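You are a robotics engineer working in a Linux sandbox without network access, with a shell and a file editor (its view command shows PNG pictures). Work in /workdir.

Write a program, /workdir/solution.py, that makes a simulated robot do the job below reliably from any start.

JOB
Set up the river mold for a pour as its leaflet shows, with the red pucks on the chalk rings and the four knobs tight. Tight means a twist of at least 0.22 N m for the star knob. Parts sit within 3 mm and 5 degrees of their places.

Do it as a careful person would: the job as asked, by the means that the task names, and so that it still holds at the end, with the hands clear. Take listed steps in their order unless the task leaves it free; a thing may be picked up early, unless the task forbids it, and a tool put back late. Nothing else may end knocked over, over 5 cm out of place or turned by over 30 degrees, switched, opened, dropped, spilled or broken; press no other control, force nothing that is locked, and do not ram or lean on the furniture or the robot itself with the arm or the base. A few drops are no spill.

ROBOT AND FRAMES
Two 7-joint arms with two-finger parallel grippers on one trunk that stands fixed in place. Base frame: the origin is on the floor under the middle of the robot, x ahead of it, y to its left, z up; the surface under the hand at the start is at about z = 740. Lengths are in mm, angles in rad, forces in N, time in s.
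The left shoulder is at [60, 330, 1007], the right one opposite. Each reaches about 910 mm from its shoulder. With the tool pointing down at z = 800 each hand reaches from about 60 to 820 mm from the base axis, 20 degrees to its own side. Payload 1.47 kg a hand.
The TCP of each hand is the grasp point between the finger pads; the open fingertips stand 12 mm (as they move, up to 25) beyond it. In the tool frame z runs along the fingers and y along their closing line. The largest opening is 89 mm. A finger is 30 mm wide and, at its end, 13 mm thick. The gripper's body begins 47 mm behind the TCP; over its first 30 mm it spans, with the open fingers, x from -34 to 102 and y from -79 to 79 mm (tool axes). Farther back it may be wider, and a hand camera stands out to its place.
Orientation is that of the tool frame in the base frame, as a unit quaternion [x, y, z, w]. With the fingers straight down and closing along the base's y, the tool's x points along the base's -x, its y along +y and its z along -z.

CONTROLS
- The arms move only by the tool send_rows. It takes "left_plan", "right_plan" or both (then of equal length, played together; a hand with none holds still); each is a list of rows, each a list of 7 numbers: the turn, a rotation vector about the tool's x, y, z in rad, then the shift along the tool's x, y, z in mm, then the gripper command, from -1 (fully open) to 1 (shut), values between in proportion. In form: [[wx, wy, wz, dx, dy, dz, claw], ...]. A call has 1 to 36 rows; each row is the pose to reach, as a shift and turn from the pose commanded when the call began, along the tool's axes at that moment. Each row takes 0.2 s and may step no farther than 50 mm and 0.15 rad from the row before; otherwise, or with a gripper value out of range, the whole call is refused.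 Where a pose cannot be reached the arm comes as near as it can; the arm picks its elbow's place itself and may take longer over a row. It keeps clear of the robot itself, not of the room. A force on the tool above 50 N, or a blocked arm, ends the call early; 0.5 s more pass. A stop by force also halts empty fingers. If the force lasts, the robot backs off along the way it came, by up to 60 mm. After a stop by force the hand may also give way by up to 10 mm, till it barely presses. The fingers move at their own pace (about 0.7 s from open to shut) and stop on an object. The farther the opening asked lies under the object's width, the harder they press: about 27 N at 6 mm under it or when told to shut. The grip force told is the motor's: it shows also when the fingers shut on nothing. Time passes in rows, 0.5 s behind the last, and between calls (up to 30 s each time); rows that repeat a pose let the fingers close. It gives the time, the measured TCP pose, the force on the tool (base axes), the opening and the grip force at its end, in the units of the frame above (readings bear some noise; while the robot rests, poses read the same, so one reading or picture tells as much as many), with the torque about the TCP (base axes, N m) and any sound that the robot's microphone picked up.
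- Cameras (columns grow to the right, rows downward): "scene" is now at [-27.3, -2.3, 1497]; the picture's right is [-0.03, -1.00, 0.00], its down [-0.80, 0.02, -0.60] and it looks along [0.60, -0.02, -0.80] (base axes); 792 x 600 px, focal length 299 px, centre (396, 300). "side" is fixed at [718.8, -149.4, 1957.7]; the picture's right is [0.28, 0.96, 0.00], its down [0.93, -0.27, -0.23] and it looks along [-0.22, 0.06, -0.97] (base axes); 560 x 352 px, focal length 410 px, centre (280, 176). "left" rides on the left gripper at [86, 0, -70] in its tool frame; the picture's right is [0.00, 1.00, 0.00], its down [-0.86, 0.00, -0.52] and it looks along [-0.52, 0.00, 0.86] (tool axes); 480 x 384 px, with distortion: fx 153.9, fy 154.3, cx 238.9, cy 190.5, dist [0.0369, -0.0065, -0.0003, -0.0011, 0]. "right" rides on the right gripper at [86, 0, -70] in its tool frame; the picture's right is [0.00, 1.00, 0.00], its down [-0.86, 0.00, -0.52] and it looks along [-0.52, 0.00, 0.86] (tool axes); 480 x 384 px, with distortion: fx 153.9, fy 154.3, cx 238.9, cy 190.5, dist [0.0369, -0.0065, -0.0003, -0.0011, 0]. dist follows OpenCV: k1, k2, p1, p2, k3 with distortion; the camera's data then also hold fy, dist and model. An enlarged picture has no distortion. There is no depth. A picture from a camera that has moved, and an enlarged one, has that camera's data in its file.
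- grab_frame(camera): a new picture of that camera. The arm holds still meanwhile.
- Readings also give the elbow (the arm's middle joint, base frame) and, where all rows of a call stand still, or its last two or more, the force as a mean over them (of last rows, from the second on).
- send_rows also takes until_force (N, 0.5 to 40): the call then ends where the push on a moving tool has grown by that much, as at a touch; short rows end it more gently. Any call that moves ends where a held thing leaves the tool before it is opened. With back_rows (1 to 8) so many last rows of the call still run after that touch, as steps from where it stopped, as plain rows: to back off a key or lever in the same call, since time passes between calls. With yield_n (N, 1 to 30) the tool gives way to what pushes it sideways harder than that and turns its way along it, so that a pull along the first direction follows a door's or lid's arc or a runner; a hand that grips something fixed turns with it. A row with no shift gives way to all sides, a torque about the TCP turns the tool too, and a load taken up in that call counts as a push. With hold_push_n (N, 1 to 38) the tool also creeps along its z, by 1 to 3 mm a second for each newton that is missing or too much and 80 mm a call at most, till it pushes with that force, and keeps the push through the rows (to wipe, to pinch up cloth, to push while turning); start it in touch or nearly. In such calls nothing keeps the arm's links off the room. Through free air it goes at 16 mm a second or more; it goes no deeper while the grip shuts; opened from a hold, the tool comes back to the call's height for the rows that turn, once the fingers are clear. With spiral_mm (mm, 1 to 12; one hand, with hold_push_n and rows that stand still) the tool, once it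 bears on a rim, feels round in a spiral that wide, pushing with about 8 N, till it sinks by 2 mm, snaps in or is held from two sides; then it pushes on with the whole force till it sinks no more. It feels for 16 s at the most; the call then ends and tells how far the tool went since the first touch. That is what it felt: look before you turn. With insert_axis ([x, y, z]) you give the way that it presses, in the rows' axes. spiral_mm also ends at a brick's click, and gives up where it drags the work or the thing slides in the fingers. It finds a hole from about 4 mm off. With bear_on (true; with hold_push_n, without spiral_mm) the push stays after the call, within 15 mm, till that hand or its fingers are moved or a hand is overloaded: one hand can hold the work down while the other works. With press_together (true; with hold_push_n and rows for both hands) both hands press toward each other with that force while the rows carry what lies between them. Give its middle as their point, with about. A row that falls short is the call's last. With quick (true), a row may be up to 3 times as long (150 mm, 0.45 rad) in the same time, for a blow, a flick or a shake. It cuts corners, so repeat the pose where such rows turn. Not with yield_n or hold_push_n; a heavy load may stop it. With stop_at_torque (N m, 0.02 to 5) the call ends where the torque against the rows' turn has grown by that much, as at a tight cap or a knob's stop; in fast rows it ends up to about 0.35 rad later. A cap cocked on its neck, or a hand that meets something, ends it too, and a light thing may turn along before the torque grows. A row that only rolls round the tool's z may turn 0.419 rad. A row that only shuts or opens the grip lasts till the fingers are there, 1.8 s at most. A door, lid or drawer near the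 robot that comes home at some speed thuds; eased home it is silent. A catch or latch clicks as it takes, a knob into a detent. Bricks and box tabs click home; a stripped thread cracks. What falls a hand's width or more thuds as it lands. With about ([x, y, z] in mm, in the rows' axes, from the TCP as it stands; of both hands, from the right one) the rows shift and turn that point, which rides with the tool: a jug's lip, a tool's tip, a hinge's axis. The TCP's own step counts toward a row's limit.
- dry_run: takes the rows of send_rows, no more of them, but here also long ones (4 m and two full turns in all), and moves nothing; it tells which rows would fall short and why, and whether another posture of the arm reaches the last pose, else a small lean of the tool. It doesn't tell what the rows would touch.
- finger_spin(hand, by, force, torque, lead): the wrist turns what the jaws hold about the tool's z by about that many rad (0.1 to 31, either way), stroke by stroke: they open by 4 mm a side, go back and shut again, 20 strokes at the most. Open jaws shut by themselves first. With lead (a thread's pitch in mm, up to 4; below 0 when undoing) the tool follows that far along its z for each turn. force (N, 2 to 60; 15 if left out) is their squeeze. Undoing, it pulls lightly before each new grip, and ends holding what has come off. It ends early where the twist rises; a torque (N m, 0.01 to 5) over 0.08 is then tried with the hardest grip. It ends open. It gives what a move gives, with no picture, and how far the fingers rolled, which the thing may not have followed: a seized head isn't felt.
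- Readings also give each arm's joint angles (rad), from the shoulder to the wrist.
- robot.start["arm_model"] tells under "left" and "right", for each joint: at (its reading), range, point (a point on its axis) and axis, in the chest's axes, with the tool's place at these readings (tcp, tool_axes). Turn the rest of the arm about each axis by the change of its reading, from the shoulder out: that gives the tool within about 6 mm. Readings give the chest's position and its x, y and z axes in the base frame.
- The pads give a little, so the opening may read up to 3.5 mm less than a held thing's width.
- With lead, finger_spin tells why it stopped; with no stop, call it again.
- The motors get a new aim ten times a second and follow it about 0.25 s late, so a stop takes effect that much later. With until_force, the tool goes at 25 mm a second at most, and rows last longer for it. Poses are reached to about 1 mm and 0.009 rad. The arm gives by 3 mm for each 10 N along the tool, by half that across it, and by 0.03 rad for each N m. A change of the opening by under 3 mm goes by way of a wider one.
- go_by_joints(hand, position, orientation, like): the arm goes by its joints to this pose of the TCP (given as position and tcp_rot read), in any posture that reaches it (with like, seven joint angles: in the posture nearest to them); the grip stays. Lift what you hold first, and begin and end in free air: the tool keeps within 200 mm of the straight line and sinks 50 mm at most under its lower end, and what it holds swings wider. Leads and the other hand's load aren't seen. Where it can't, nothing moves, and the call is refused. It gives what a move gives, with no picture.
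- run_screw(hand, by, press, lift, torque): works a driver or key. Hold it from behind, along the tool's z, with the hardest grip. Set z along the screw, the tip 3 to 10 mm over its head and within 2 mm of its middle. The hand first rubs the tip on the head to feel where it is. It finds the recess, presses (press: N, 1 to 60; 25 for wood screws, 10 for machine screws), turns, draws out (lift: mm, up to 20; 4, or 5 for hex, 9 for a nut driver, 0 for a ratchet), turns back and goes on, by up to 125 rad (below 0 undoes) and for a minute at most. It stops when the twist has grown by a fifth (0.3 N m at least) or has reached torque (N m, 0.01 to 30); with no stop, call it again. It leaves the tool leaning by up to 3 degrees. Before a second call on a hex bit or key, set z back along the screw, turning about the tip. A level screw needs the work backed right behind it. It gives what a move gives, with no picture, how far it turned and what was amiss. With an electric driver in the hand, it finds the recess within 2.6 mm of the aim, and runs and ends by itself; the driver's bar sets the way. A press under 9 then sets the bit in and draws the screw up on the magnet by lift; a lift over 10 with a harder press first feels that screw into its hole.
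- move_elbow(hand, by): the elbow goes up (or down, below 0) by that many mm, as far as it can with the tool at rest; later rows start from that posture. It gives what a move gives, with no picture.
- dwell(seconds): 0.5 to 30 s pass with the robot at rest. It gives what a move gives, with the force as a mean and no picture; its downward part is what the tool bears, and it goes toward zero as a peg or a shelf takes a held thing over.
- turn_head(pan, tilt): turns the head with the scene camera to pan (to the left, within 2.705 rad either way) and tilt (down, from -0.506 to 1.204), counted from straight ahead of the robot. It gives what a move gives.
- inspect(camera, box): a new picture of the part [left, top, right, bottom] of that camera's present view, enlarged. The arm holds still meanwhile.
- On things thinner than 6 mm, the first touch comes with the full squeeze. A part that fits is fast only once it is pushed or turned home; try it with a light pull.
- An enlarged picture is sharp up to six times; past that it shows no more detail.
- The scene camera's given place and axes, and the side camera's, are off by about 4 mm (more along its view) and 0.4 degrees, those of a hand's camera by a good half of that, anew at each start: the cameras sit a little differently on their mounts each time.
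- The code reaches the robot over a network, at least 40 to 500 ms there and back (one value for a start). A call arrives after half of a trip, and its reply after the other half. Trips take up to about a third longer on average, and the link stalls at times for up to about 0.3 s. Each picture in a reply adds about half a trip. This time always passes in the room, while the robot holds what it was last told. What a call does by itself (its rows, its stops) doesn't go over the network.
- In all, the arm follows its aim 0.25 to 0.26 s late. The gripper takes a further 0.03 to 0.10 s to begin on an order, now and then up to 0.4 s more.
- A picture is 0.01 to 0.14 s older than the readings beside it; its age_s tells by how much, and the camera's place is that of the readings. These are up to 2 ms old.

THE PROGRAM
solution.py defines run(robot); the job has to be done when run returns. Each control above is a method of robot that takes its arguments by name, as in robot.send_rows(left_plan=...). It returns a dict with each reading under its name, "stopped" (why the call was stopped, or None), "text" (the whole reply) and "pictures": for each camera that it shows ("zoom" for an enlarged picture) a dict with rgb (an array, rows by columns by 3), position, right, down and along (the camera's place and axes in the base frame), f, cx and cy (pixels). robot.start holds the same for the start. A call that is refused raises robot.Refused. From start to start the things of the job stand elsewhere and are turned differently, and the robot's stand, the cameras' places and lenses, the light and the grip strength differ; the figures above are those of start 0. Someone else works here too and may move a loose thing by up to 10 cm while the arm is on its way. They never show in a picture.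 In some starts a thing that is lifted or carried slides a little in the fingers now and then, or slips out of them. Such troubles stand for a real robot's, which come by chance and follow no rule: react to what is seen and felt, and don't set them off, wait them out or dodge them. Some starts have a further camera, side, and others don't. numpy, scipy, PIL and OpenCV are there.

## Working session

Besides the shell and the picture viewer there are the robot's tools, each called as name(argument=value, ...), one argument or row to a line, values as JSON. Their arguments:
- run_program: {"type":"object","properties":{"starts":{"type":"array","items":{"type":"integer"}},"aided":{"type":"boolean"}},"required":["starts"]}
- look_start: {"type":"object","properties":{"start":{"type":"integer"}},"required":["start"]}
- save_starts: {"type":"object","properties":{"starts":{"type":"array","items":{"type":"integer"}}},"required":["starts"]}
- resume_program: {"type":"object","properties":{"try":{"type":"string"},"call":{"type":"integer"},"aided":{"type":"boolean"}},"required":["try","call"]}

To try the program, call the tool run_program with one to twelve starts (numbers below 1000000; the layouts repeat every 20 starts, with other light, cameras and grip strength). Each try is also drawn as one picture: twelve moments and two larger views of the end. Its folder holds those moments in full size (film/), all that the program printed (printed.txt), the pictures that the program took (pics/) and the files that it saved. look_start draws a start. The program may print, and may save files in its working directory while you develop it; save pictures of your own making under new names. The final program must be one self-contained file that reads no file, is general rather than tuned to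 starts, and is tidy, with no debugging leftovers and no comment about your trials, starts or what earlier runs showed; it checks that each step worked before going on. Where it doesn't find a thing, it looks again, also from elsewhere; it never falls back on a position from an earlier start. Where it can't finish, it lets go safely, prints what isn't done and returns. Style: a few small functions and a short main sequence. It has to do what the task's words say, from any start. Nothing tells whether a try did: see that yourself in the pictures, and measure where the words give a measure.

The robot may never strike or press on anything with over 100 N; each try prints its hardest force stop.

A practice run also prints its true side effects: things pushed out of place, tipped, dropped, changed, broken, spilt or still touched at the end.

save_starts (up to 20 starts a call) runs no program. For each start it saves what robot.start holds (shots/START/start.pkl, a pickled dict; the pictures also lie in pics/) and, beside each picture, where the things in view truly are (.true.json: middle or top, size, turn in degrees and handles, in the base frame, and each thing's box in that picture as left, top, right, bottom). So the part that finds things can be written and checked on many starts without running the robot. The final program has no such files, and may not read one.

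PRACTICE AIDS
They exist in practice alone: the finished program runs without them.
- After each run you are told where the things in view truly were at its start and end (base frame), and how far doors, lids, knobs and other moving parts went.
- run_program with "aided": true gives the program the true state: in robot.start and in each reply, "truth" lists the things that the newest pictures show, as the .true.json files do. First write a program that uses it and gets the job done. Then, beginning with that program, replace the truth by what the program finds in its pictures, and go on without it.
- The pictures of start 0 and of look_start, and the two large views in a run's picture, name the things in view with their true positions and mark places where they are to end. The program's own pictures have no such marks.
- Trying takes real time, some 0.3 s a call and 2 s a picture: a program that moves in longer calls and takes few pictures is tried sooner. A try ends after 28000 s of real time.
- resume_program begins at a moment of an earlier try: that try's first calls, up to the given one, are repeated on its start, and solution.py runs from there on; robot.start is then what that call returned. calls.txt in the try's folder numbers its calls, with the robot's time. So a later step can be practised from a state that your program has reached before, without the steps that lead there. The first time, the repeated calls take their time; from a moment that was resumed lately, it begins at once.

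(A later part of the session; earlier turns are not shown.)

```bash
cd /workdir && ls && wc -l src/*.py && cat build.sh && cat src/a_geom.py
```

```text
__pycache__
build.sh
dev
pics
runs
shots
solution.py
src
start0
  234 src/a_geom.py
  289 src/b_vision.py
  176 src/c_arm.py
  281 src/d_bench.py
   37 src/dbg.py
  322 src/e_1plan.py
  212 src/e_2handle.py
   94 src/f_main.py
   18 src/x1.py
   34 src/x2.py
   41 src/x3.py
   21 src/x4.py
 1759 total
#!/bin/bash
# build.sh [stages] [state.pkl] [extra.py] -> solution.py with debug lines
cd /workdir/src
cat a_geom.py dbg.py b_vision.py c_arm.py d_bench.py e_*.py f_*.py > ../solution.py
echo "STAGES = ${1:-9}" >> ../solution.py
if [ -n "$2" ] && [ "$2" != "-" ]; then python3 -c "
import sys,zlib,base64,glob
print('RESUME =',repr(base64.b64encode(zlib.compress(open(glob.glob('/workdir/runs/'+sys.argv[1])[0],'rb').read())).decode()))" "$2" >> ../solution.py; else echo "RESUME = None" >> ../solution.py; fi
[ -n "$3" ] && cat "$3" >> ../solution.py
python3 -m py_compile ../solution.py && wc -l ../solution.py
"""Sets up the river mold: walls, slabs, pucks, clamp bars, knobs and level, in the leaflet's order.

Lengths are in mm and angles in rad. A pose is a 4 x 4 matrix. A part's frame lies in the middle of
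its top face with x along the part; the mold's frame lies in the middle of the base plate's top face,
with y along the plate and the level's pocket toward -x.
"""
import collections
import contextlib
import functools
import itertools
import math
import random

import cv2
import numpy as np
from scipy.interpolate import PchipInterpolator
from scipy.optimize import least_squares
from scipy.spatial import cKDTree
from scipy.spatial.transform import Rotation

PI = math.pi
TABLE = 740.0
ROOMY = 25.0
UP = np.array([0.0, 0.0, 1.0])


# ---------------------------------------------------------------- poses

def pose(position=(0, 0, 0), turn=(0, 0, 0)):
    matrix = np.eye(4)
    matrix[:3, :3] = Rotation.from_rotvec(turn).as_matrix()
    matrix[:3, 3] = position
    return matrix


def flat(x=0.0, y=0.0, z=0.0, yaw=0.0):
    return pose((x, y, z), (0, 0, yaw))


def nudged(frame, step):
    """The frame shifted by step[:3] and turned by step[3:], in its own axes."""
    return frame @ pose(step[:3], step[3:])


def offset(frame, other):
    """The step that leads from one frame to the other."""
    between = inverse(frame) @ other
    return np.r_[between[:3, 3], Rotation.from_matrix(between[:3, :3]).as_rotvec()]


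def inverse(frame):
    return np.linalg.inv(frame)


def carry_points(frame, points):
    return np.asarray(points) @ frame[:3, :3].T + frame[:3, 3]


def raised(frame, by):
    return flat(z=by) @ frame


def yaw_of(frame):
    return math.atan2(frame[1, 0], frame[0, 0])


def tilt_of(frame):
    return math.acos(np.clip(frame[2, 2], -1, 1))


def wrap(angle, period=2 * PI):
    return (angle + period / 2) % period - period / 2


def norm(vectors):
    return np.linalg.norm(vectors, axis=-1)


def apart(frame, other):
    return norm(frame[:2, 3] - other[:2, 3])


def box(frame, low, high):
    """A solid: the pose of its middle and its half sizes."""
    low, high = np.array(low, float), np.array(high, float)
    return frame @ pose((low + high) / 2), np.abs(high - low) / 2


# ---------------------------------------------------------------- the kit

def rectangle(half_x, half_y):
    return np.array([(-half_x, -half_y), (half_x, -half_y), (half_x, half_y), (-half_x, half_y)], float)


def circle(radius, x=0.0, y=0.0, count=24):
    angles = np.arange(count) * 2 * PI / count
    return np.c_[x + radius * np.cos(angles), y + radius * np.sin(angles)]


def along_outline(outline, spacing):
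    """Points along a closed outline and its direction at each."""
    points, directions = [], []
    for start, end in zip(outline, np.roll(outline, -1, axis=0)):
        length = norm(end - start)
        count = max(1, round(length / spacing), 3 * (length > 10))
        points += [start + (end - start) * (i + 0.5) / count for i in range(count)]
        directions += [(end - start) / length] * count
    return np.array(points), np.array(directions)


def prism_edges(outline, depth, rounding):
    """Points on a prism's edges, each as: place, direction, the normals of its two faces, and whether it
    is rounded, so that it shows only against what lies behind it."""
    edges, size = [], np.abs(outline).max()
    for point, way in zip(*along_outline(outline, np.interp(size, (20, 160), (2, 6)))):
        outward = np.array([way[1], -way[0], 0])
        for z, face in ((0, UP), (-depth, -UP)):
            edges.append((*(*point, z) - 0.3 * rounding * (outward + face), *way, 0, *face, *outward, rounding > 0))
    ways = np.roll(outline, -1, axis=0) - outline
    for corner, before, after in zip(outline, np.roll(ways, 1, axis=0), ways):
        is_round, turn = size < 30, np.linalg.det([before, after]) / norm(before) / norm(after)
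        if turn > 0.2 and (is_round or min(norm(before), norm(after)) > 10):
            faces = [np.array([way[1], -way[0], 0]) / norm(way) for way in (before, after)]
            edges += [(*corner, -z, *UP, *faces[0], *faces[1], is_round) for z in np.arange(3, depth - 2, 4)]
    return edges


def drawn_edges(outline, z=0.0, face=UP):
    spacing = np.interp(np.ptp(outline, axis=0).max(), (40, 320), (2, 6))
    return [(*point, z, *way, 0, *face, *face, False) for point, way in zip(*along_outline(outline, spacing))]


def prism_skin(outline, depth):
    """Evenly spread points on a prism's faces, each with its normal."""
    pitch = np.interp(np.abs(outline).max(), (20, 160), (2, 5))
    grid = itertools.product(*[np.arange(low + pitch / 2, high, pitch) for low, high in zip(outline.min(0), outline.max(0))])
    skin = [(x, y, z, *face) for x, y in grid if cv2.pointPolygonTest(np.float32(outline), (x, y), False) > 0
            for z, face in ((0, UP), (-depth, -UP))]
    return skin + [(*point, -z, way[1], -way[0], 0) for point, way in zip(*along_outline(outline, pitch))
                   for z in np.arange(pitch / 2, depth, pitch)]


class Shape:
    """A prism, with its colours (the top's first) and the points of its edges that a camera may see."""

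    def __init__(self, name, outline, height, colours, stands_out, period, marks=(), spots=(), side=None, rounding=0.0):
        self.name, self.outline, self.height, self.period = name, np.array(outline, float), height, period
        self.colours, self.stands_out = np.reshape(colours, (-1, 3)), np.array(stands_out, np.float32)
        self.half, self.side = np.abs(self.outline).max(axis=0), side or height
        self.is_long = self.half[0] > 30
        self.levers = np.maximum((height / 2, self.half[0], self.half[0]), self.half[1])
        self.middle = pose((0, 0, -height / 2))
        self.spots = np.array(spots, float).reshape(-1, 2)
        rim, ways = along_outline(self.outline, 1.0)
        self.rim, self.outward = cKDTree(rim), ways[:, ::-1] * (1, -1)
        self.edges = np.array(sum(marks, prism_edges(self.outline, self.side, rounding)), float)
        self.skin = np.array(prism_skin(self.outline, self.side))
        self.points, self.ways = self.edges[:, :3], self.edges[:, 3:6]

    def shown_from(self, eye, chosen=slice(None)):
        """Which edge points show to a camera at that place in the shape's frame."""
        edges = self.edges[chosen]
        rays = eye[..., None, :] - edges[:, :3]
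        a, b = [np.einsum("...ij,ij->...i", rays, face) / norm(rays) for face in (edges[:, 6:9], edges[:, 9:12])]
        return (np.maximum(a, b) > 0.03) & ~((edges[:, 12] > 0) & (np.minimum(a, b) > 0.1))

    def corners(self, frame, margin=0.0):
        x, y = self.half + margin
        return carry_points(frame, list(itertools.product((-x, x), (-y, y), (margin, -self.height - margin))))

    def flipped(self, frame):
        """The pose with top and bottom exchanged."""
        return frame @ pose((0, 0, -self.side), (0, PI, 0))

    def solid(self, frame):
        return box(frame, (*-self.half, -self.height), (*self.half, 0))

    def clearance(self, frame, points):
        """How far the points keep from the shape."""
        local = carry_points(inverse(frame @ self.middle), points)
        local = local[(np.abs(local) < np.r_[self.half, self.height / 2] + ROOMY).all(axis=1)]
        beside, nearest = self.rim.query(local[:, :2])
        beside *= np.sign(((local[:, :2] - self.rim.data[nearest]) * self.outward[nearest]).sum(axis=1))
        return np.maximum(beside, np.abs(local[:, 2]) - self.height / 2).min(initial=ROOMY)


def long_wall_outline():
    notched = [(155, 6), (142.6, 6), (142.6, 2), (129.4, 2), (129.4, 6)]
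    return [(-155, -6), (155, -6)] + notched + [(-x, y) for x, y in reversed(notched)]


def slab_outline():
    widths = {-129: 44.2, -100: 42.2, -75: 38.3, -44: 33.4, -20: 36.8, 0: 43.4, 22: 46.7,
              52: 46.0, 80: 46.6, 100: 43.2, 129: 35.0}
    x = np.linspace(129, -129, 44)
    live_edge = np.c_[x, PchipInterpolator(list(widths), list(widths.values()))(x) - 23.4]
    return [(-129, -23.4), (129, -23.4), *live_edge]


def knob_outline():
    angles = np.arange(40) * 2 * PI / 40
    return (14.9 + 2.5 * np.sin(5 * angles))[:, None] * np.c_[np.cos(angles), np.sin(angles)]


def groove_outline():
    quarter = [(72.6, 155.6), (59.4, 155.6), (59.4, 142.6)]
    half = quarter + [(-x, y) for x, y in reversed(quarter)]
    return np.array(half + [(-x, -y) for x, y in half])


BRIGHT, REDDISH = (0.33, 0.33, 0.33), (1.5, -1.5, 0)
PLATE = Shape("base plate", rectangle(112, 168), 19, (1, 1, 1), BRIGHT, 2 * PI, side=18,
              marks=map(drawn_edges, [groove_outline(), rectangle(59.4, 129.4), circle(13.6, -93)]))
LONG_WALL = Shape("long wall", long_wall_outline(), 44, (1.1, 1.1, 1.1), BRIGHT, 2 * PI,
                  spots=[(x, 4) for x in (-139, -136, -133, 133, 136, 139)])
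SHORT_WALL = Shape("short wall", rectangle(63.5, 6), 44, (1.1, 1.1, 1.1), BRIGHT, PI)
SLAB = Shape("slab", slab_outline(), 22, (0.51, 0.38, 0.3), REDDISH, 2 * PI,
             marks=[drawn_edges(circle(r, x, -8.3)) for x in (-75, 75) for r in (13.9, 15.3)],
             spots=[circle(14.6, x, -8.3) for x in (-75, 75)])
PUCK = Shape("puck", circle(13.1), 22, [(0.86, 0.28, 0.26), (0.5, 0.11, 0.1)], REDDISH, 0, rounding=1.5)
BAR = Shape("clamp bar", rectangle(106, 13), 16, (0.91, 0.77, 0.6), (1, 0, -0.3), PI,
            marks=[drawn_edges(circle(5, x, count=12), *face) for x in (-90, 90) for face in ((0, UP), (-16, -UP))],
            spots=[circle(2, x) for x in (-90, 90)])
KNOB = Shape("knob", knob_outline(), 20, [(0.19, 0.2, 0.19), (0.6, 0.42, 0.15)], (0, -1.5, 0), 2 * PI / 5, side=10,
             marks=[drawn_edges(circle(5, count=16)), *[drawn_edges(circle(r), -20, -UP) for r in (4, 8.5)]])
LEVEL = Shape("level", circle(13.1), 15, [(0.94, 0.98, 0.33), (0.85, 0.72, 0.15)], (0.6, 0.6, -1.2), 0, rounding=1.5,
              marks=[drawn_edges(circle(r)) for r in (4.9, 5.5)], spots=circle(2))
STUD = Shape("stud", circle(4, count=12), 72.5, (0.8, 0.8, 0.8), BRIGHT, 0)
NUT = Shape("nut", circle(7.5, count=12), 44, (0.8, 0.8, 0.8), BRIGHT, 0)
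LEAFLET_FOOT = Shape("leaflet", rectangle(210, 12), 1, (1, 1, 1), BRIGHT, PI)
WALLS = (LONG_WALL, SHORT_WALL)
TWO_FACED = (*WALLS, PUCK, BAR)
KIT = {LONG_WALL: 2, SHORT_WALL: 2, SLAB: 2, PUCK: 4, BAR: 2, KNOB: 4, LEVEL: 1}
```

```bash
cd /workdir && cat src/b_vision.py src/dbg.py
```

```text
# ---------------------------------------------------------------- seeing

class Picture:
    """An enlarged (undistorted) picture; frame is its camera's pose, with x right, y down and z along."""

    def __init__(self, data, mount=np.eye(4), white=(210, 210, 210)):
        self.given, self.arm_solids = np.eye(4), []
        self.given[:3, :3] = Rotation.from_matrix(np.c_[data["right"], data["down"], data["along"]]).as_matrix()
        self.given[:3, 3] = data["position"]
        self.frame = self.given @ mount
        self.f, self.centre = data["f"], np.array([data["cx"], data["cy"]], float)
        self.size = np.array(data["rgb"].shape[1::-1])
        self.image = cv2.GaussianBlur(data["rgb"].astype(np.float32), (0, 0), 0.8) / np.float32(white)

    def project(self, points):
        local = carry_points(inverse(self.frame), points)
        return self.centre + self.f * local[..., :2] / np.maximum(local[..., 2:], 1e-3)

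    def holds(self, pixels, margin=3):
        return ((pixels > margin) & (pixels < self.size - margin)).all(axis=-1)

    def colours(self, pixels):
        pixels = np.clip(pixels - 0.5, -9, 9999).astype(np.float32)
        return cv2.remap(self.image, pixels[..., 0], pixels[..., 1], cv2.INTER_LINEAR, borderMode=cv2.BORDER_REPLICATE)

    def sees(self, points, solids):
        """Which points lie in the picture with none of the solids before them."""
        seen = self.holds(self.project(points))
        for frame, half in (*solids, *self.arm_solids):
            into = inverse(frame)
            start = carry_points(into, points)
            ray = carry_points(into, self.frame[:3, 3]) - start + 1e-9
            first, second = (-half - start) / ray, (half - start) / ray
            enters = np.maximum(np.minimum(first, second).max(axis=1), 1.5 / norm(ray))
            leaves = np.maximum(first, second).min(axis=1)
            seen &= (enters > leaves) | (leaves > 1)
        return seen


def edge_profiles(shape, frame, pictures, solids, reach):
    """For each visible edge point: how a step of the frame moves it across its edge (in pixels), the
    contrast found across that edge, and the size of a pixel there."""
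    slopes, profiles, pixel_sizes = [np.zeros((0, 6))], [np.zeros((0, 2 * reach + 1))], [np.zeros(0)]
    for picture in pictures:
        eye = carry_points(inverse(frame), picture.frame[:3, 3])
        keep = shape.shown_from(eye) & picture.sees(carry_points(frame, shape.points), solids)
        if not keep.any():
            continue
        points = shape.points[keep]
        pixels = picture.project(carry_points(frame, points))
        along = picture.project(carry_points(frame, points + 0.1 * shape.ways[keep])) - pixels
        along /= norm(along)[:, None] + 1e-9
        across = along[:, ::-1] * (1, -1)
        moved = [picture.project(carry_points(nudged(frame, step), points)) for step in np.eye(6) * 1e-4]
        slopes.append(((np.array(moved) - pixels) * across).sum(axis=2).T / 1e-4)
        line = pixels[:, None] + across[:, None] * np.arange(-reach - 1, reach + 2)[:, None]
        colours = sum(picture.colours(line + k * along[:, None]) for k in (-1.5, 0, 1.5)) / 3
        profiles.append(norm(colours[:, 2:] - colours[:, :-2]) / np.sqrt(norm(colours[:, 1:-1]) + 0.1))
        pixel_sizes.append(norm(points - eye) / picture.f)
    return np.vstack(slopes), np.vstack(profiles), np.concatenate(pixel_sizes)


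def edge_peaks(profiles):
    """The strength (0 to 1) of the edges in contrast profiles, and where exactly they lie."""
    left, middle, right = profiles[:, :-2], profiles[:, 1:-1], profiles[:, 2:]
    is_peak = (middle >= left) & (middle > right) & (middle > 0.015)
    shift = 0.5 * (left - right) / np.minimum(left - 2 * middle + right, -1e-9)
    return is_peak * middle / (middle + 0.08), np.arange(middle.shape[1]) - middle.shape[1] // 2 + shift * is_peak


def best_step(slopes, strength, spread):
    """The step within the spread that puts the most edge points on edges, searched coarse to fine."""
    best, width = np.zeros(6), 2.0 * spread
    gain = np.sqrt((slopes ** 2).mean(axis=0))
    rows, middle = np.arange(len(slopes)), strength.shape[1] // 2
    for _ in range(3):
        axes = np.argsort(-width * gain)[:3]
        counts = np.zeros(6, int)
        counts[axes] = np.minimum(np.ceil(width * gain)[axes], 7)
        pitch = width / np.maximum(counts, 1)
        steps = best + np.array(list(itertools.product(*[range(-n, n + 1) for n in counts]))) * pitch
        soft = strength.copy()
        tolerance = max(1, round(0.7 * (pitch * gain).max()))
        for _ in range(tolerance):
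            beside = np.maximum(np.roll(soft, 1, axis=1), np.roll(soft, -1, axis=1))
            soft = np.maximum(soft, beside * 0.6 ** (1 / tolerance))
        columns = np.clip(np.rint(steps @ slopes.T).astype(int) + middle, 0, 2 * middle)
        score = soft[rows, columns].mean(axis=1) - 0.004 * ((steps / spread) ** 2).sum(axis=1)
        best, width = steps[score.argmax()], np.where(counts > 0, 1.5 * pitch, width)
        if (width * gain).max() < 2:
            break
    return best


def fit(shape, guess, spread, pictures, solids=()):
    """The pose near the guess at which the shape's edges match the pictures, and the share that does.
    The spread tells, for each of the frame's shifts and turns, how far off the guess may be."""
    spread, frame = np.array(spread, float), guess
    slopes = edge_profiles(shape, frame, pictures, solids, 1)[0]
    if len(slopes) < 10:
        return guess, 0.0
    reach = int(min(2.5 * np.percentile(norm(slopes * spread), 90) + 4, 150))
    slopes, profiles, _ = edge_profiles(shape, frame, pictures, solids, reach)
    frame = nudged(frame, best_step(slopes, edge_peaks(profiles)[0], spread))
    for window in (2.5, 1.5, 1.0, 0.8):
        slopes, profiles, pixel_sizes = edge_profiles(shape, frame, pictures, solids, 8)
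        if len(slopes) < 10:
            return guess, 0.0
        strength, places = edge_peaks(profiles)
        scale = window * np.maximum(1, 0.3 / pixel_sizes)[:, None]
        weights = strength / (1 + (places / scale) ** 2) ** 2
        rows, chosen = np.arange(len(slopes)), weights.argmax(axis=1)
        weights, misses = weights[rows, chosen], places[rows, chosen]
        trusted = slopes.T * weights * np.minimum(1, pixel_sizes / 0.5) ** 2
        pull = trusted @ misses + offset(frame, guess) / spread ** 2
        frame = nudged(frame, np.linalg.solve(trusted @ slopes + np.diag(spread ** -2), pull))
    telling = slopes[:, :2] ** 2 * pixel_sizes[:, None] ** 2 + 0.01
    return frame, (np.minimum(weights / 0.3, 1) @ telling / telling.sum(axis=0)).prod() ** 0.5


def colour_match(colour, colours, shading=0.35):
    """From 0 to 1: how like the colour the colours are."""
    ratio = np.log((colours + 0.08) / (colour + 0.08))
    shade = ratio.mean(axis=-1)
    return np.exp(-(shade / shading) ** 2 - (norm(ratio - shade[..., None]) / 0.3) ** 2)


def top_colours(shape, frame, pictures, solids=()):
    rim, ways = along_outline(shape.outline, 8)
    points = carry_points(frame, np.c_[rim + 4.5 * ways[:, ::-1] * (-1, 1), np.zeros(len(rim))])
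    return np.vstack([p.colours(p.project(points)[None])[0][p.sees(points, solids)] for p in pictures])


def plan_view(pictures, area, z, pitch):
    """The pictures laid out on the plane at height z, with x down the rows and y along the columns."""
    x, y = np.meshgrid(np.arange(*area[0], pitch), np.arange(*area[1], pitch), indexing="ij")
    points = np.stack([x, y, np.full_like(x, z)], axis=-1)
    view, best = np.zeros(points.shape, np.float32), np.full(x.shape, -np.inf)
    for picture in pictures:
        pixels = picture.project(points)
        depth = np.minimum(pixels, picture.size - pixels).min(axis=-1)
        view[depth > best] = picture.colours(pixels)[depth > best]
        best = np.maximum(best, depth)
    return view


def candidates(shape, pictures, area, z):
    """Level poses with the top at height z at which the shape's outline and colour show best."""
    pitch = 2.0 if shape.half.max() > 30 else 1.0
    size = int(norm(shape.half) / pitch) + 2
    area = np.array(area, float) + np.array([-size, size]) * pitch
    view = plan_view(pictures, area, z, pitch)
    relief = cv2.GaussianBlur(view @ shape.stands_out, (0, 0), 0.7)
    slope = np.stack(np.gradient(relief), axis=-1)
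    slope = cv2.GaussianBlur(slope / (norm(slope)[..., None] + 0.04), (0, 0), 0.7)
    features = np.dstack([slope, colour_match(shape.colours[0], view)]).astype(np.float32)
    rim, ways = along_outline(shape.outline, pitch)
    inward = ways[:, ::-1] * (-1, 1)
    period = PI if shape is LONG_WALL else shape.period
    scores, yaws = 0.0, 0.0
    for yaw in np.arange(0, period or 1e-3, 2.5 * pitch / norm(shape.half)):
        turn = flat(yaw=yaw)[:2, :2]
        template = np.zeros((2 * size + 1, 2 * size + 1, 3), np.float32)
        for depth, values in ((0, np.c_[inward @ turn.T, np.zeros(len(rim))]), (4.5, (0, 0, 0.4))):
            cells = np.rint((rim + depth * inward) @ turn.T / pitch).astype(int) + size
            np.add.at(template, tuple(cells.T), np.divide(values, len(rim)))
        score = cv2.matchTemplate(features, template, cv2.TM_CCORR)
        scores, yaws = np.maximum(scores, score), np.where(score > scores, yaw, yaws)
    tops = np.argwhere((scores == cv2.dilate(scores, np.ones((11, 11)))) & (scores > 0.4))
    tops = sorted(map(tuple, tops), key=lambda cell: -scores[cell])
    return [flat(*(area[:, 0] + (np.array(cell) + size) * pitch), z, yaws[cell]) for cell in tops]


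def spot_contrast(shape, frame, pictures, solids):
    """How much the shape's notches, holes or rings stand out from its top."""
    points = carry_points(frame, np.c_[shape.spots, np.zeros(len(shape.spots))])
    spots = np.vstack([p.colours(p.project(points)[None])[0][p.sees(points, solids)] for p in pictures])
    top = top_colours(shape, frame, pictures, solids)
    return norm(spots - np.median(top, axis=0)).mean() if len(spots) and len(top) else 0.0


def likeness(shape, frame, share, pictures, solids):
    """From 0 to 1: how sure it is that the shape lies there, by its edges and its colour."""
    colours = top_colours(shape, frame, pictures, solids)
    return share * np.minimum(colour_match(shape.colours[0], colours) / 0.4, 1).mean() if len(colours) else 0.0


def settle(shape, guess, pictures, solids, play=2.5):
    """The pose of a part that has slid by about the play from the guess, and the share of its edges that fit."""
    upward = np.abs(guess[2, :3])
    turn = 0.8 * play / norm(shape.half) if shape.period or upward[2] < 0.9 else 0
    spread = np.r_[np.maximum(play * np.sqrt(np.abs(1 - upward ** 2)), 0.4), np.maximum(turn * upward, 0.003)]
    frame, share = fit(shape, guess, spread, pictures, solids)
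    settled = flat(yaw=yaw_of(frame @ inverse(guess))) @ guess
    settled[:2, 3] = frame[:2, 3]
    return settled, share


# ---------------------------------------------------------------- finding a part in any pose

def clue_maps(shape, picture, things, pixel_size):
    """What a picture shows that no known thing explains: its edges, as vectors with twice their angle, and
    where the shape's colours stand out."""
    image = cv2.medianBlur(picture.image, 5)
    slope = cv2.Sobel(image, -1, 1, 0) + 1j * cv2.Sobel(image, -1, 0, 1)
    slope = np.sqrt((slope ** 2).sum(axis=2) / 16 / (norm(image) + 0.1))
    ridge = cv2.Canny((2000 * slope.real).astype(np.int16), (2000 * slope.imag).astype(np.int16), 30, 50, L2gradient=True)
    tint = np.minimum(np.max([colour_match(shade * colour, image, 0.4) for colour in shape.colours
                              for shade in (1, 0.5)], axis=0) / 0.5, 1)
    tint = (tint - cv2.GaussianBlur(tint, (0, 0), 30 / pixel_size)).clip(-0.3, 0.5) * 2 - 0.5 * (1 - tint)
    for thing in things:
        edges = thing.shape.edges[thing.shape.shown_from(carry_points(inverse(thing.frame), picture.frame[:3, 3]))]
        ends = [picture.project(carry_points(thing.frame, edges[:, :3] + s * edges[:, 3:6])) for s in (-3, 3)]
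        ends = np.stack(ends, axis=1).clip(-9999, 9999).astype(np.int32)
        cv2.polylines(ridge, ends, False, 0, 4)
        if colour_match(thing.shape.colours[0], shape.colours[0]) > 0.3:
            cv2.fillConvexPoly(tint, cv2.convexHull(ends.reshape(-1, 2)), 0)
    edges = (ridge > 0) * slope ** 2 / (np.abs(slope) + 1e-6) / (np.abs(slope) + 0.05)
    return np.dstack([edges.real, edges.imag, tint]).astype(np.float32)


def pose_scores(shape, middles, turns, picture, clues, samples):
    """How well the shape matches a picture's clues, for many poses of its middle at once."""
    axes = (turns.as_matrix().transpose(0, 2, 1) @ picture.frame[:3, :3]).astype(np.float32)
    origins = carry_points(inverse(picture.frame), middles).astype(np.float32)[:, None]
    eyes = -(axes * origins).sum(axis=2)

    def clues_at(points):
        local = np.float32(points - shape.middle[:3, 3]) @ axes + origins
        rays = local[..., :2] / np.maximum(local[..., 2:], 1)
        return rays, cv2.remap(clues, np.float32(picture.f * rays + picture.centre - 0.5), None, cv2.INTER_LINEAR)

    chosen, skin = samples
    rays, found = clues_at(shape.points[chosen])
    ways = np.float32(shape.ways[chosen]) @ axes
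    x, y = np.moveaxis(ways[..., :2] - rays * ways[..., 2:], -1, 0)
    agreement = (found[..., 0] * (y * y - x * x) - found[..., 1] * 2 * x * y) / (x * x + y * y + 1e-6)
    shown = shape.shown_from(eyes + shape.middle[:3, 3], chosen)
    facing = np.maximum(eyes / norm(eyes)[:, None] @ skin[:, 3:].T, 0)
    return (agreement.clip(-0.1, 0.8) * shown).sum(axis=1) / (shown.sum(axis=1) + 1) \
        + 2 * (clues_at(skin[:, :3])[1][..., 2] * facing).mean(axis=1)


def random_rests(shape, site, radius, count, chance):
    """Middles and turns in which the shape may have come to rest near the site."""
    rolls = np.where(chance.random(count) < 0.7, chance.integers(4, size=count), 4 * chance.random(count)) * PI / 2
    pitches = chance.normal(size=count) * chance.choice([0.02, 15 / shape.half[0] if shape.is_long else 0.1], count)
    turns = Rotation.from_euler("xyz", np.c_[rolls, pitches, chance.uniform(0, 2 * PI, count)])
    lowest = np.abs(turns.as_matrix()[:, 2]) @ np.r_[shape.half, shape.height / 2]
    heights = TABLE + lowest + chance.choice([0, 0, 0, 19, 19, 40, 57, 75], count) * chance.uniform(0.6, 1.2, count)
    return np.c_[site + chance.uniform(-radius, radius, (count, 2)), heights], turns


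def hunt(shape, pictures, things, site, radius):
    """Scores and poses, near the site, in which the shape matches the pictures however it lies. Many random
    poses are scored on blurred clues; the best of each neighbourhood are varied while the blur shrinks."""
    chance = np.random.default_rng(0)
    pixel_sizes = [norm(picture.frame[:3, 3] - (*site, TABLE)) / picture.f for picture in pictures]
    clues = [clue_maps(shape, picture, things, size) for picture, size in zip(pictures, pixel_sizes)]
    middles, turns = random_rests(shape, site, radius, 150000, chance)
    for blur in (6, 5, 4, 3, 3, 2, 2, 1.5, 1, 1):
        samples = chance.permutation(len(shape.points))[:64 if blur > 3 else 128], chance.permutation(shape.skin)[:64 if blur > 3 else 128]
        scores = np.zeros(len(middles))
        for picture, clue, sigma in zip(pictures, clues, np.maximum(blur / np.array(pixel_sizes), 0.8)):
            blurred = cv2.GaussianBlur(clue, (0, 0), sigma) * np.float32([2.5 * sigma, 2.5 * sigma, 1])
            for batch in np.array_split(np.arange(len(middles)), len(middles) // 5000):
                scores[batch] += pose_scores(shape, middles[batch], turns[batch], picture, blurred, samples) / len(pictures)
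        order = np.argsort(-scores)[:5000]
        axes = turns[order].as_matrix()
        cells = np.rint(np.c_[middles[order] / max(15, shape.half[0] / 3), axes[:, :, 2], axes[:, :, 1] * shape.is_long])
        best = order[np.sort(np.unique(cells, axis=0, return_index=True)[1])][:int(50 * blur)]
        found = [(scores[i], pose(middles[i], turns[i].as_rotvec()) @ inverse(shape.middle)) for i in best[:8]]
        parents = np.repeat(best, 12000 // len(best))
        steps = chance.normal(size=(len(parents), 6)) * blur * chance.random((len(parents), 1))
        steps[::12000 // len(best)] = 0
        middles = middles[parents] + turns[parents].apply(steps[:, :3] * (1 + 3 * shape.is_long, 1, 1))
        turns = turns[parents] * Rotation.from_rotvec(1.5 * steps[:, 3:] / shape.levers)
    return found


def at_rest(shape, frame):
    """The pose, top up if both faces are alike, made level if it nearly is, and put on the table if it is near."""
    middle = (shape.flipped(frame) if shape in TWO_FACED and frame[2, 2] < 0 else frame) @ shape.middle
    upward = max(np.vstack([np.eye(3), -np.eye(3)]), key=lambda axis: axis @ middle[2, :3])
    turn = np.cross(upward, middle[2, :3])
    frame = middle @ pose(turn=turn * (norm(turn * shape.levers) < 3)) @ inverse(shape.middle)
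    gap = carry_points(frame, shape.points)[:, 2].min() - TABLE
    return raised(frame, -gap * (gap < 4))
import pickle, time  #DBG
np.set_printoptions(precision=2, suppress=True, linewidth=220)  #DBG
class DBG:  #DBG
    n = 0; t = 0; log = []; truth = []; k = 0; t0 = time.time()  #DBG
    def say(*a):  #DBG
        with open('log.txt', 'a') as f: print(f'[{DBG.t:.0f}s #{DBG.n}]', *a, file=f)  #DBG
    def pic(name, reply): DBG.truth = reply.get('truth', [])  #DBG
    def reply(arm, r):  #DBG
        DBG.t = r['t']; DBG.n = getattr(arm.robot, '_n', 0)  #DBG
        known = ('t', 'left_', 'right_', 'chest', 'head pan', 'left joints allow', 'right joints allow')  #DBG
        extra = [l for l in r['text'].split('\n') if not l.startswith(('t:', 'stops so far') + known[1:])]  #DBG
        if extra: DBG.say('   >', arm.side, ' | '.join(extra).replace("; the commanded pose now lies on the row's line, as far along as the tool got", '').replace('the force on the tool changed by as much as was asked', 'touch'), r[arm.side + '_wrist_force'], r[arm.side + '_ft_torque'])  #DBG
    def fit(tag, shape, frame, share, pictures, solids):  #DBG
        ims = []  #DBG
        for p in pictures:  #DBG
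            im = np.clip(p.image * 215, 0, 255).astype(np.uint8)[..., ::-1].copy()  #DBG
            keep = shape.shown_from(carry_points(inverse(frame), p.frame[:3, 3])) & p.sees(carry_points(frame, shape.points), solids)  #DBG
            for u in p.project(carry_points(frame, shape.points[keep])): cv2.circle(im, (int(u[0] * 16 - 8), int(u[1] * 16 - 8)), 14, (255, 0, 255), -1, cv2.LINE_AA, 4)  #DBG
            ims.append(cv2.resize(im, (im.shape[1] * 384 // im.shape[0], 384), interpolation=cv2.INTER_AREA))  #DBG
        DBG.k += 1; im = np.hstack(ims); cv2.putText(im, f'{DBG.k} {tag} {shape.name} {share:.2f} t={DBG.t:.0f}', (5, 18), 0, 0.55, (0, 255, 255), 2)  #DBG
        cv2.imwrite(f'd{DBG.k:03d}_{tag}.jpg', im, [1, 88])  #DBG
    def save(bench, name):  #DBG
        class P(pickle.Pickler):  #DBG
            def persistent_id(self, o): return 'robot' if o is bench.robot else o.name if isinstance(o, Shape) else '@' + o.__name__ if isinstance(o, type) and o.__module__ == DBG.__module__ else None  #DBG
        n = getattr(bench.robot, '_n', 0) - 1; DBG.say('SAVED', name, n)  #DBG
        for c in [bench.head] + [a.camera for a in bench.arms]: c.lens = {k: v for k, v in c.lens.items() if k != 'rgb'} | {'rgb': np.zeros(c.lens['rgb'].shape[:2] + (0,))}  #DBG
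        with open(f'state_{n}.pkl', 'wb') as f: P(f).dump(bench)  #DBG
    def load(robot, data):  #DBG
        import io, base64, zlib  #DBG
        shapes = {s.name: s for s in globals().values() if isinstance(s, Shape)}  #DBG
        class U(pickle.Unpickler):  #DBG
            def persistent_load(self, i): return robot if i == 'robot' else globals()[i[1:]] if i[0] == '@' else shapes[i]  #DBG
        b = U(io.BytesIO(zlib.decompress(base64.b64decode(data)))).load()  #DBG
        for p in b.parts: p.is_seated = getattr(p, 'is_seated', None) or bool(getattr(p, 'seat', None))  #DBG
        return b  #DBG
def six(d): return np.r_[d[:3], np.array(d[3:]) * 1000].round(1)  #DBG
```

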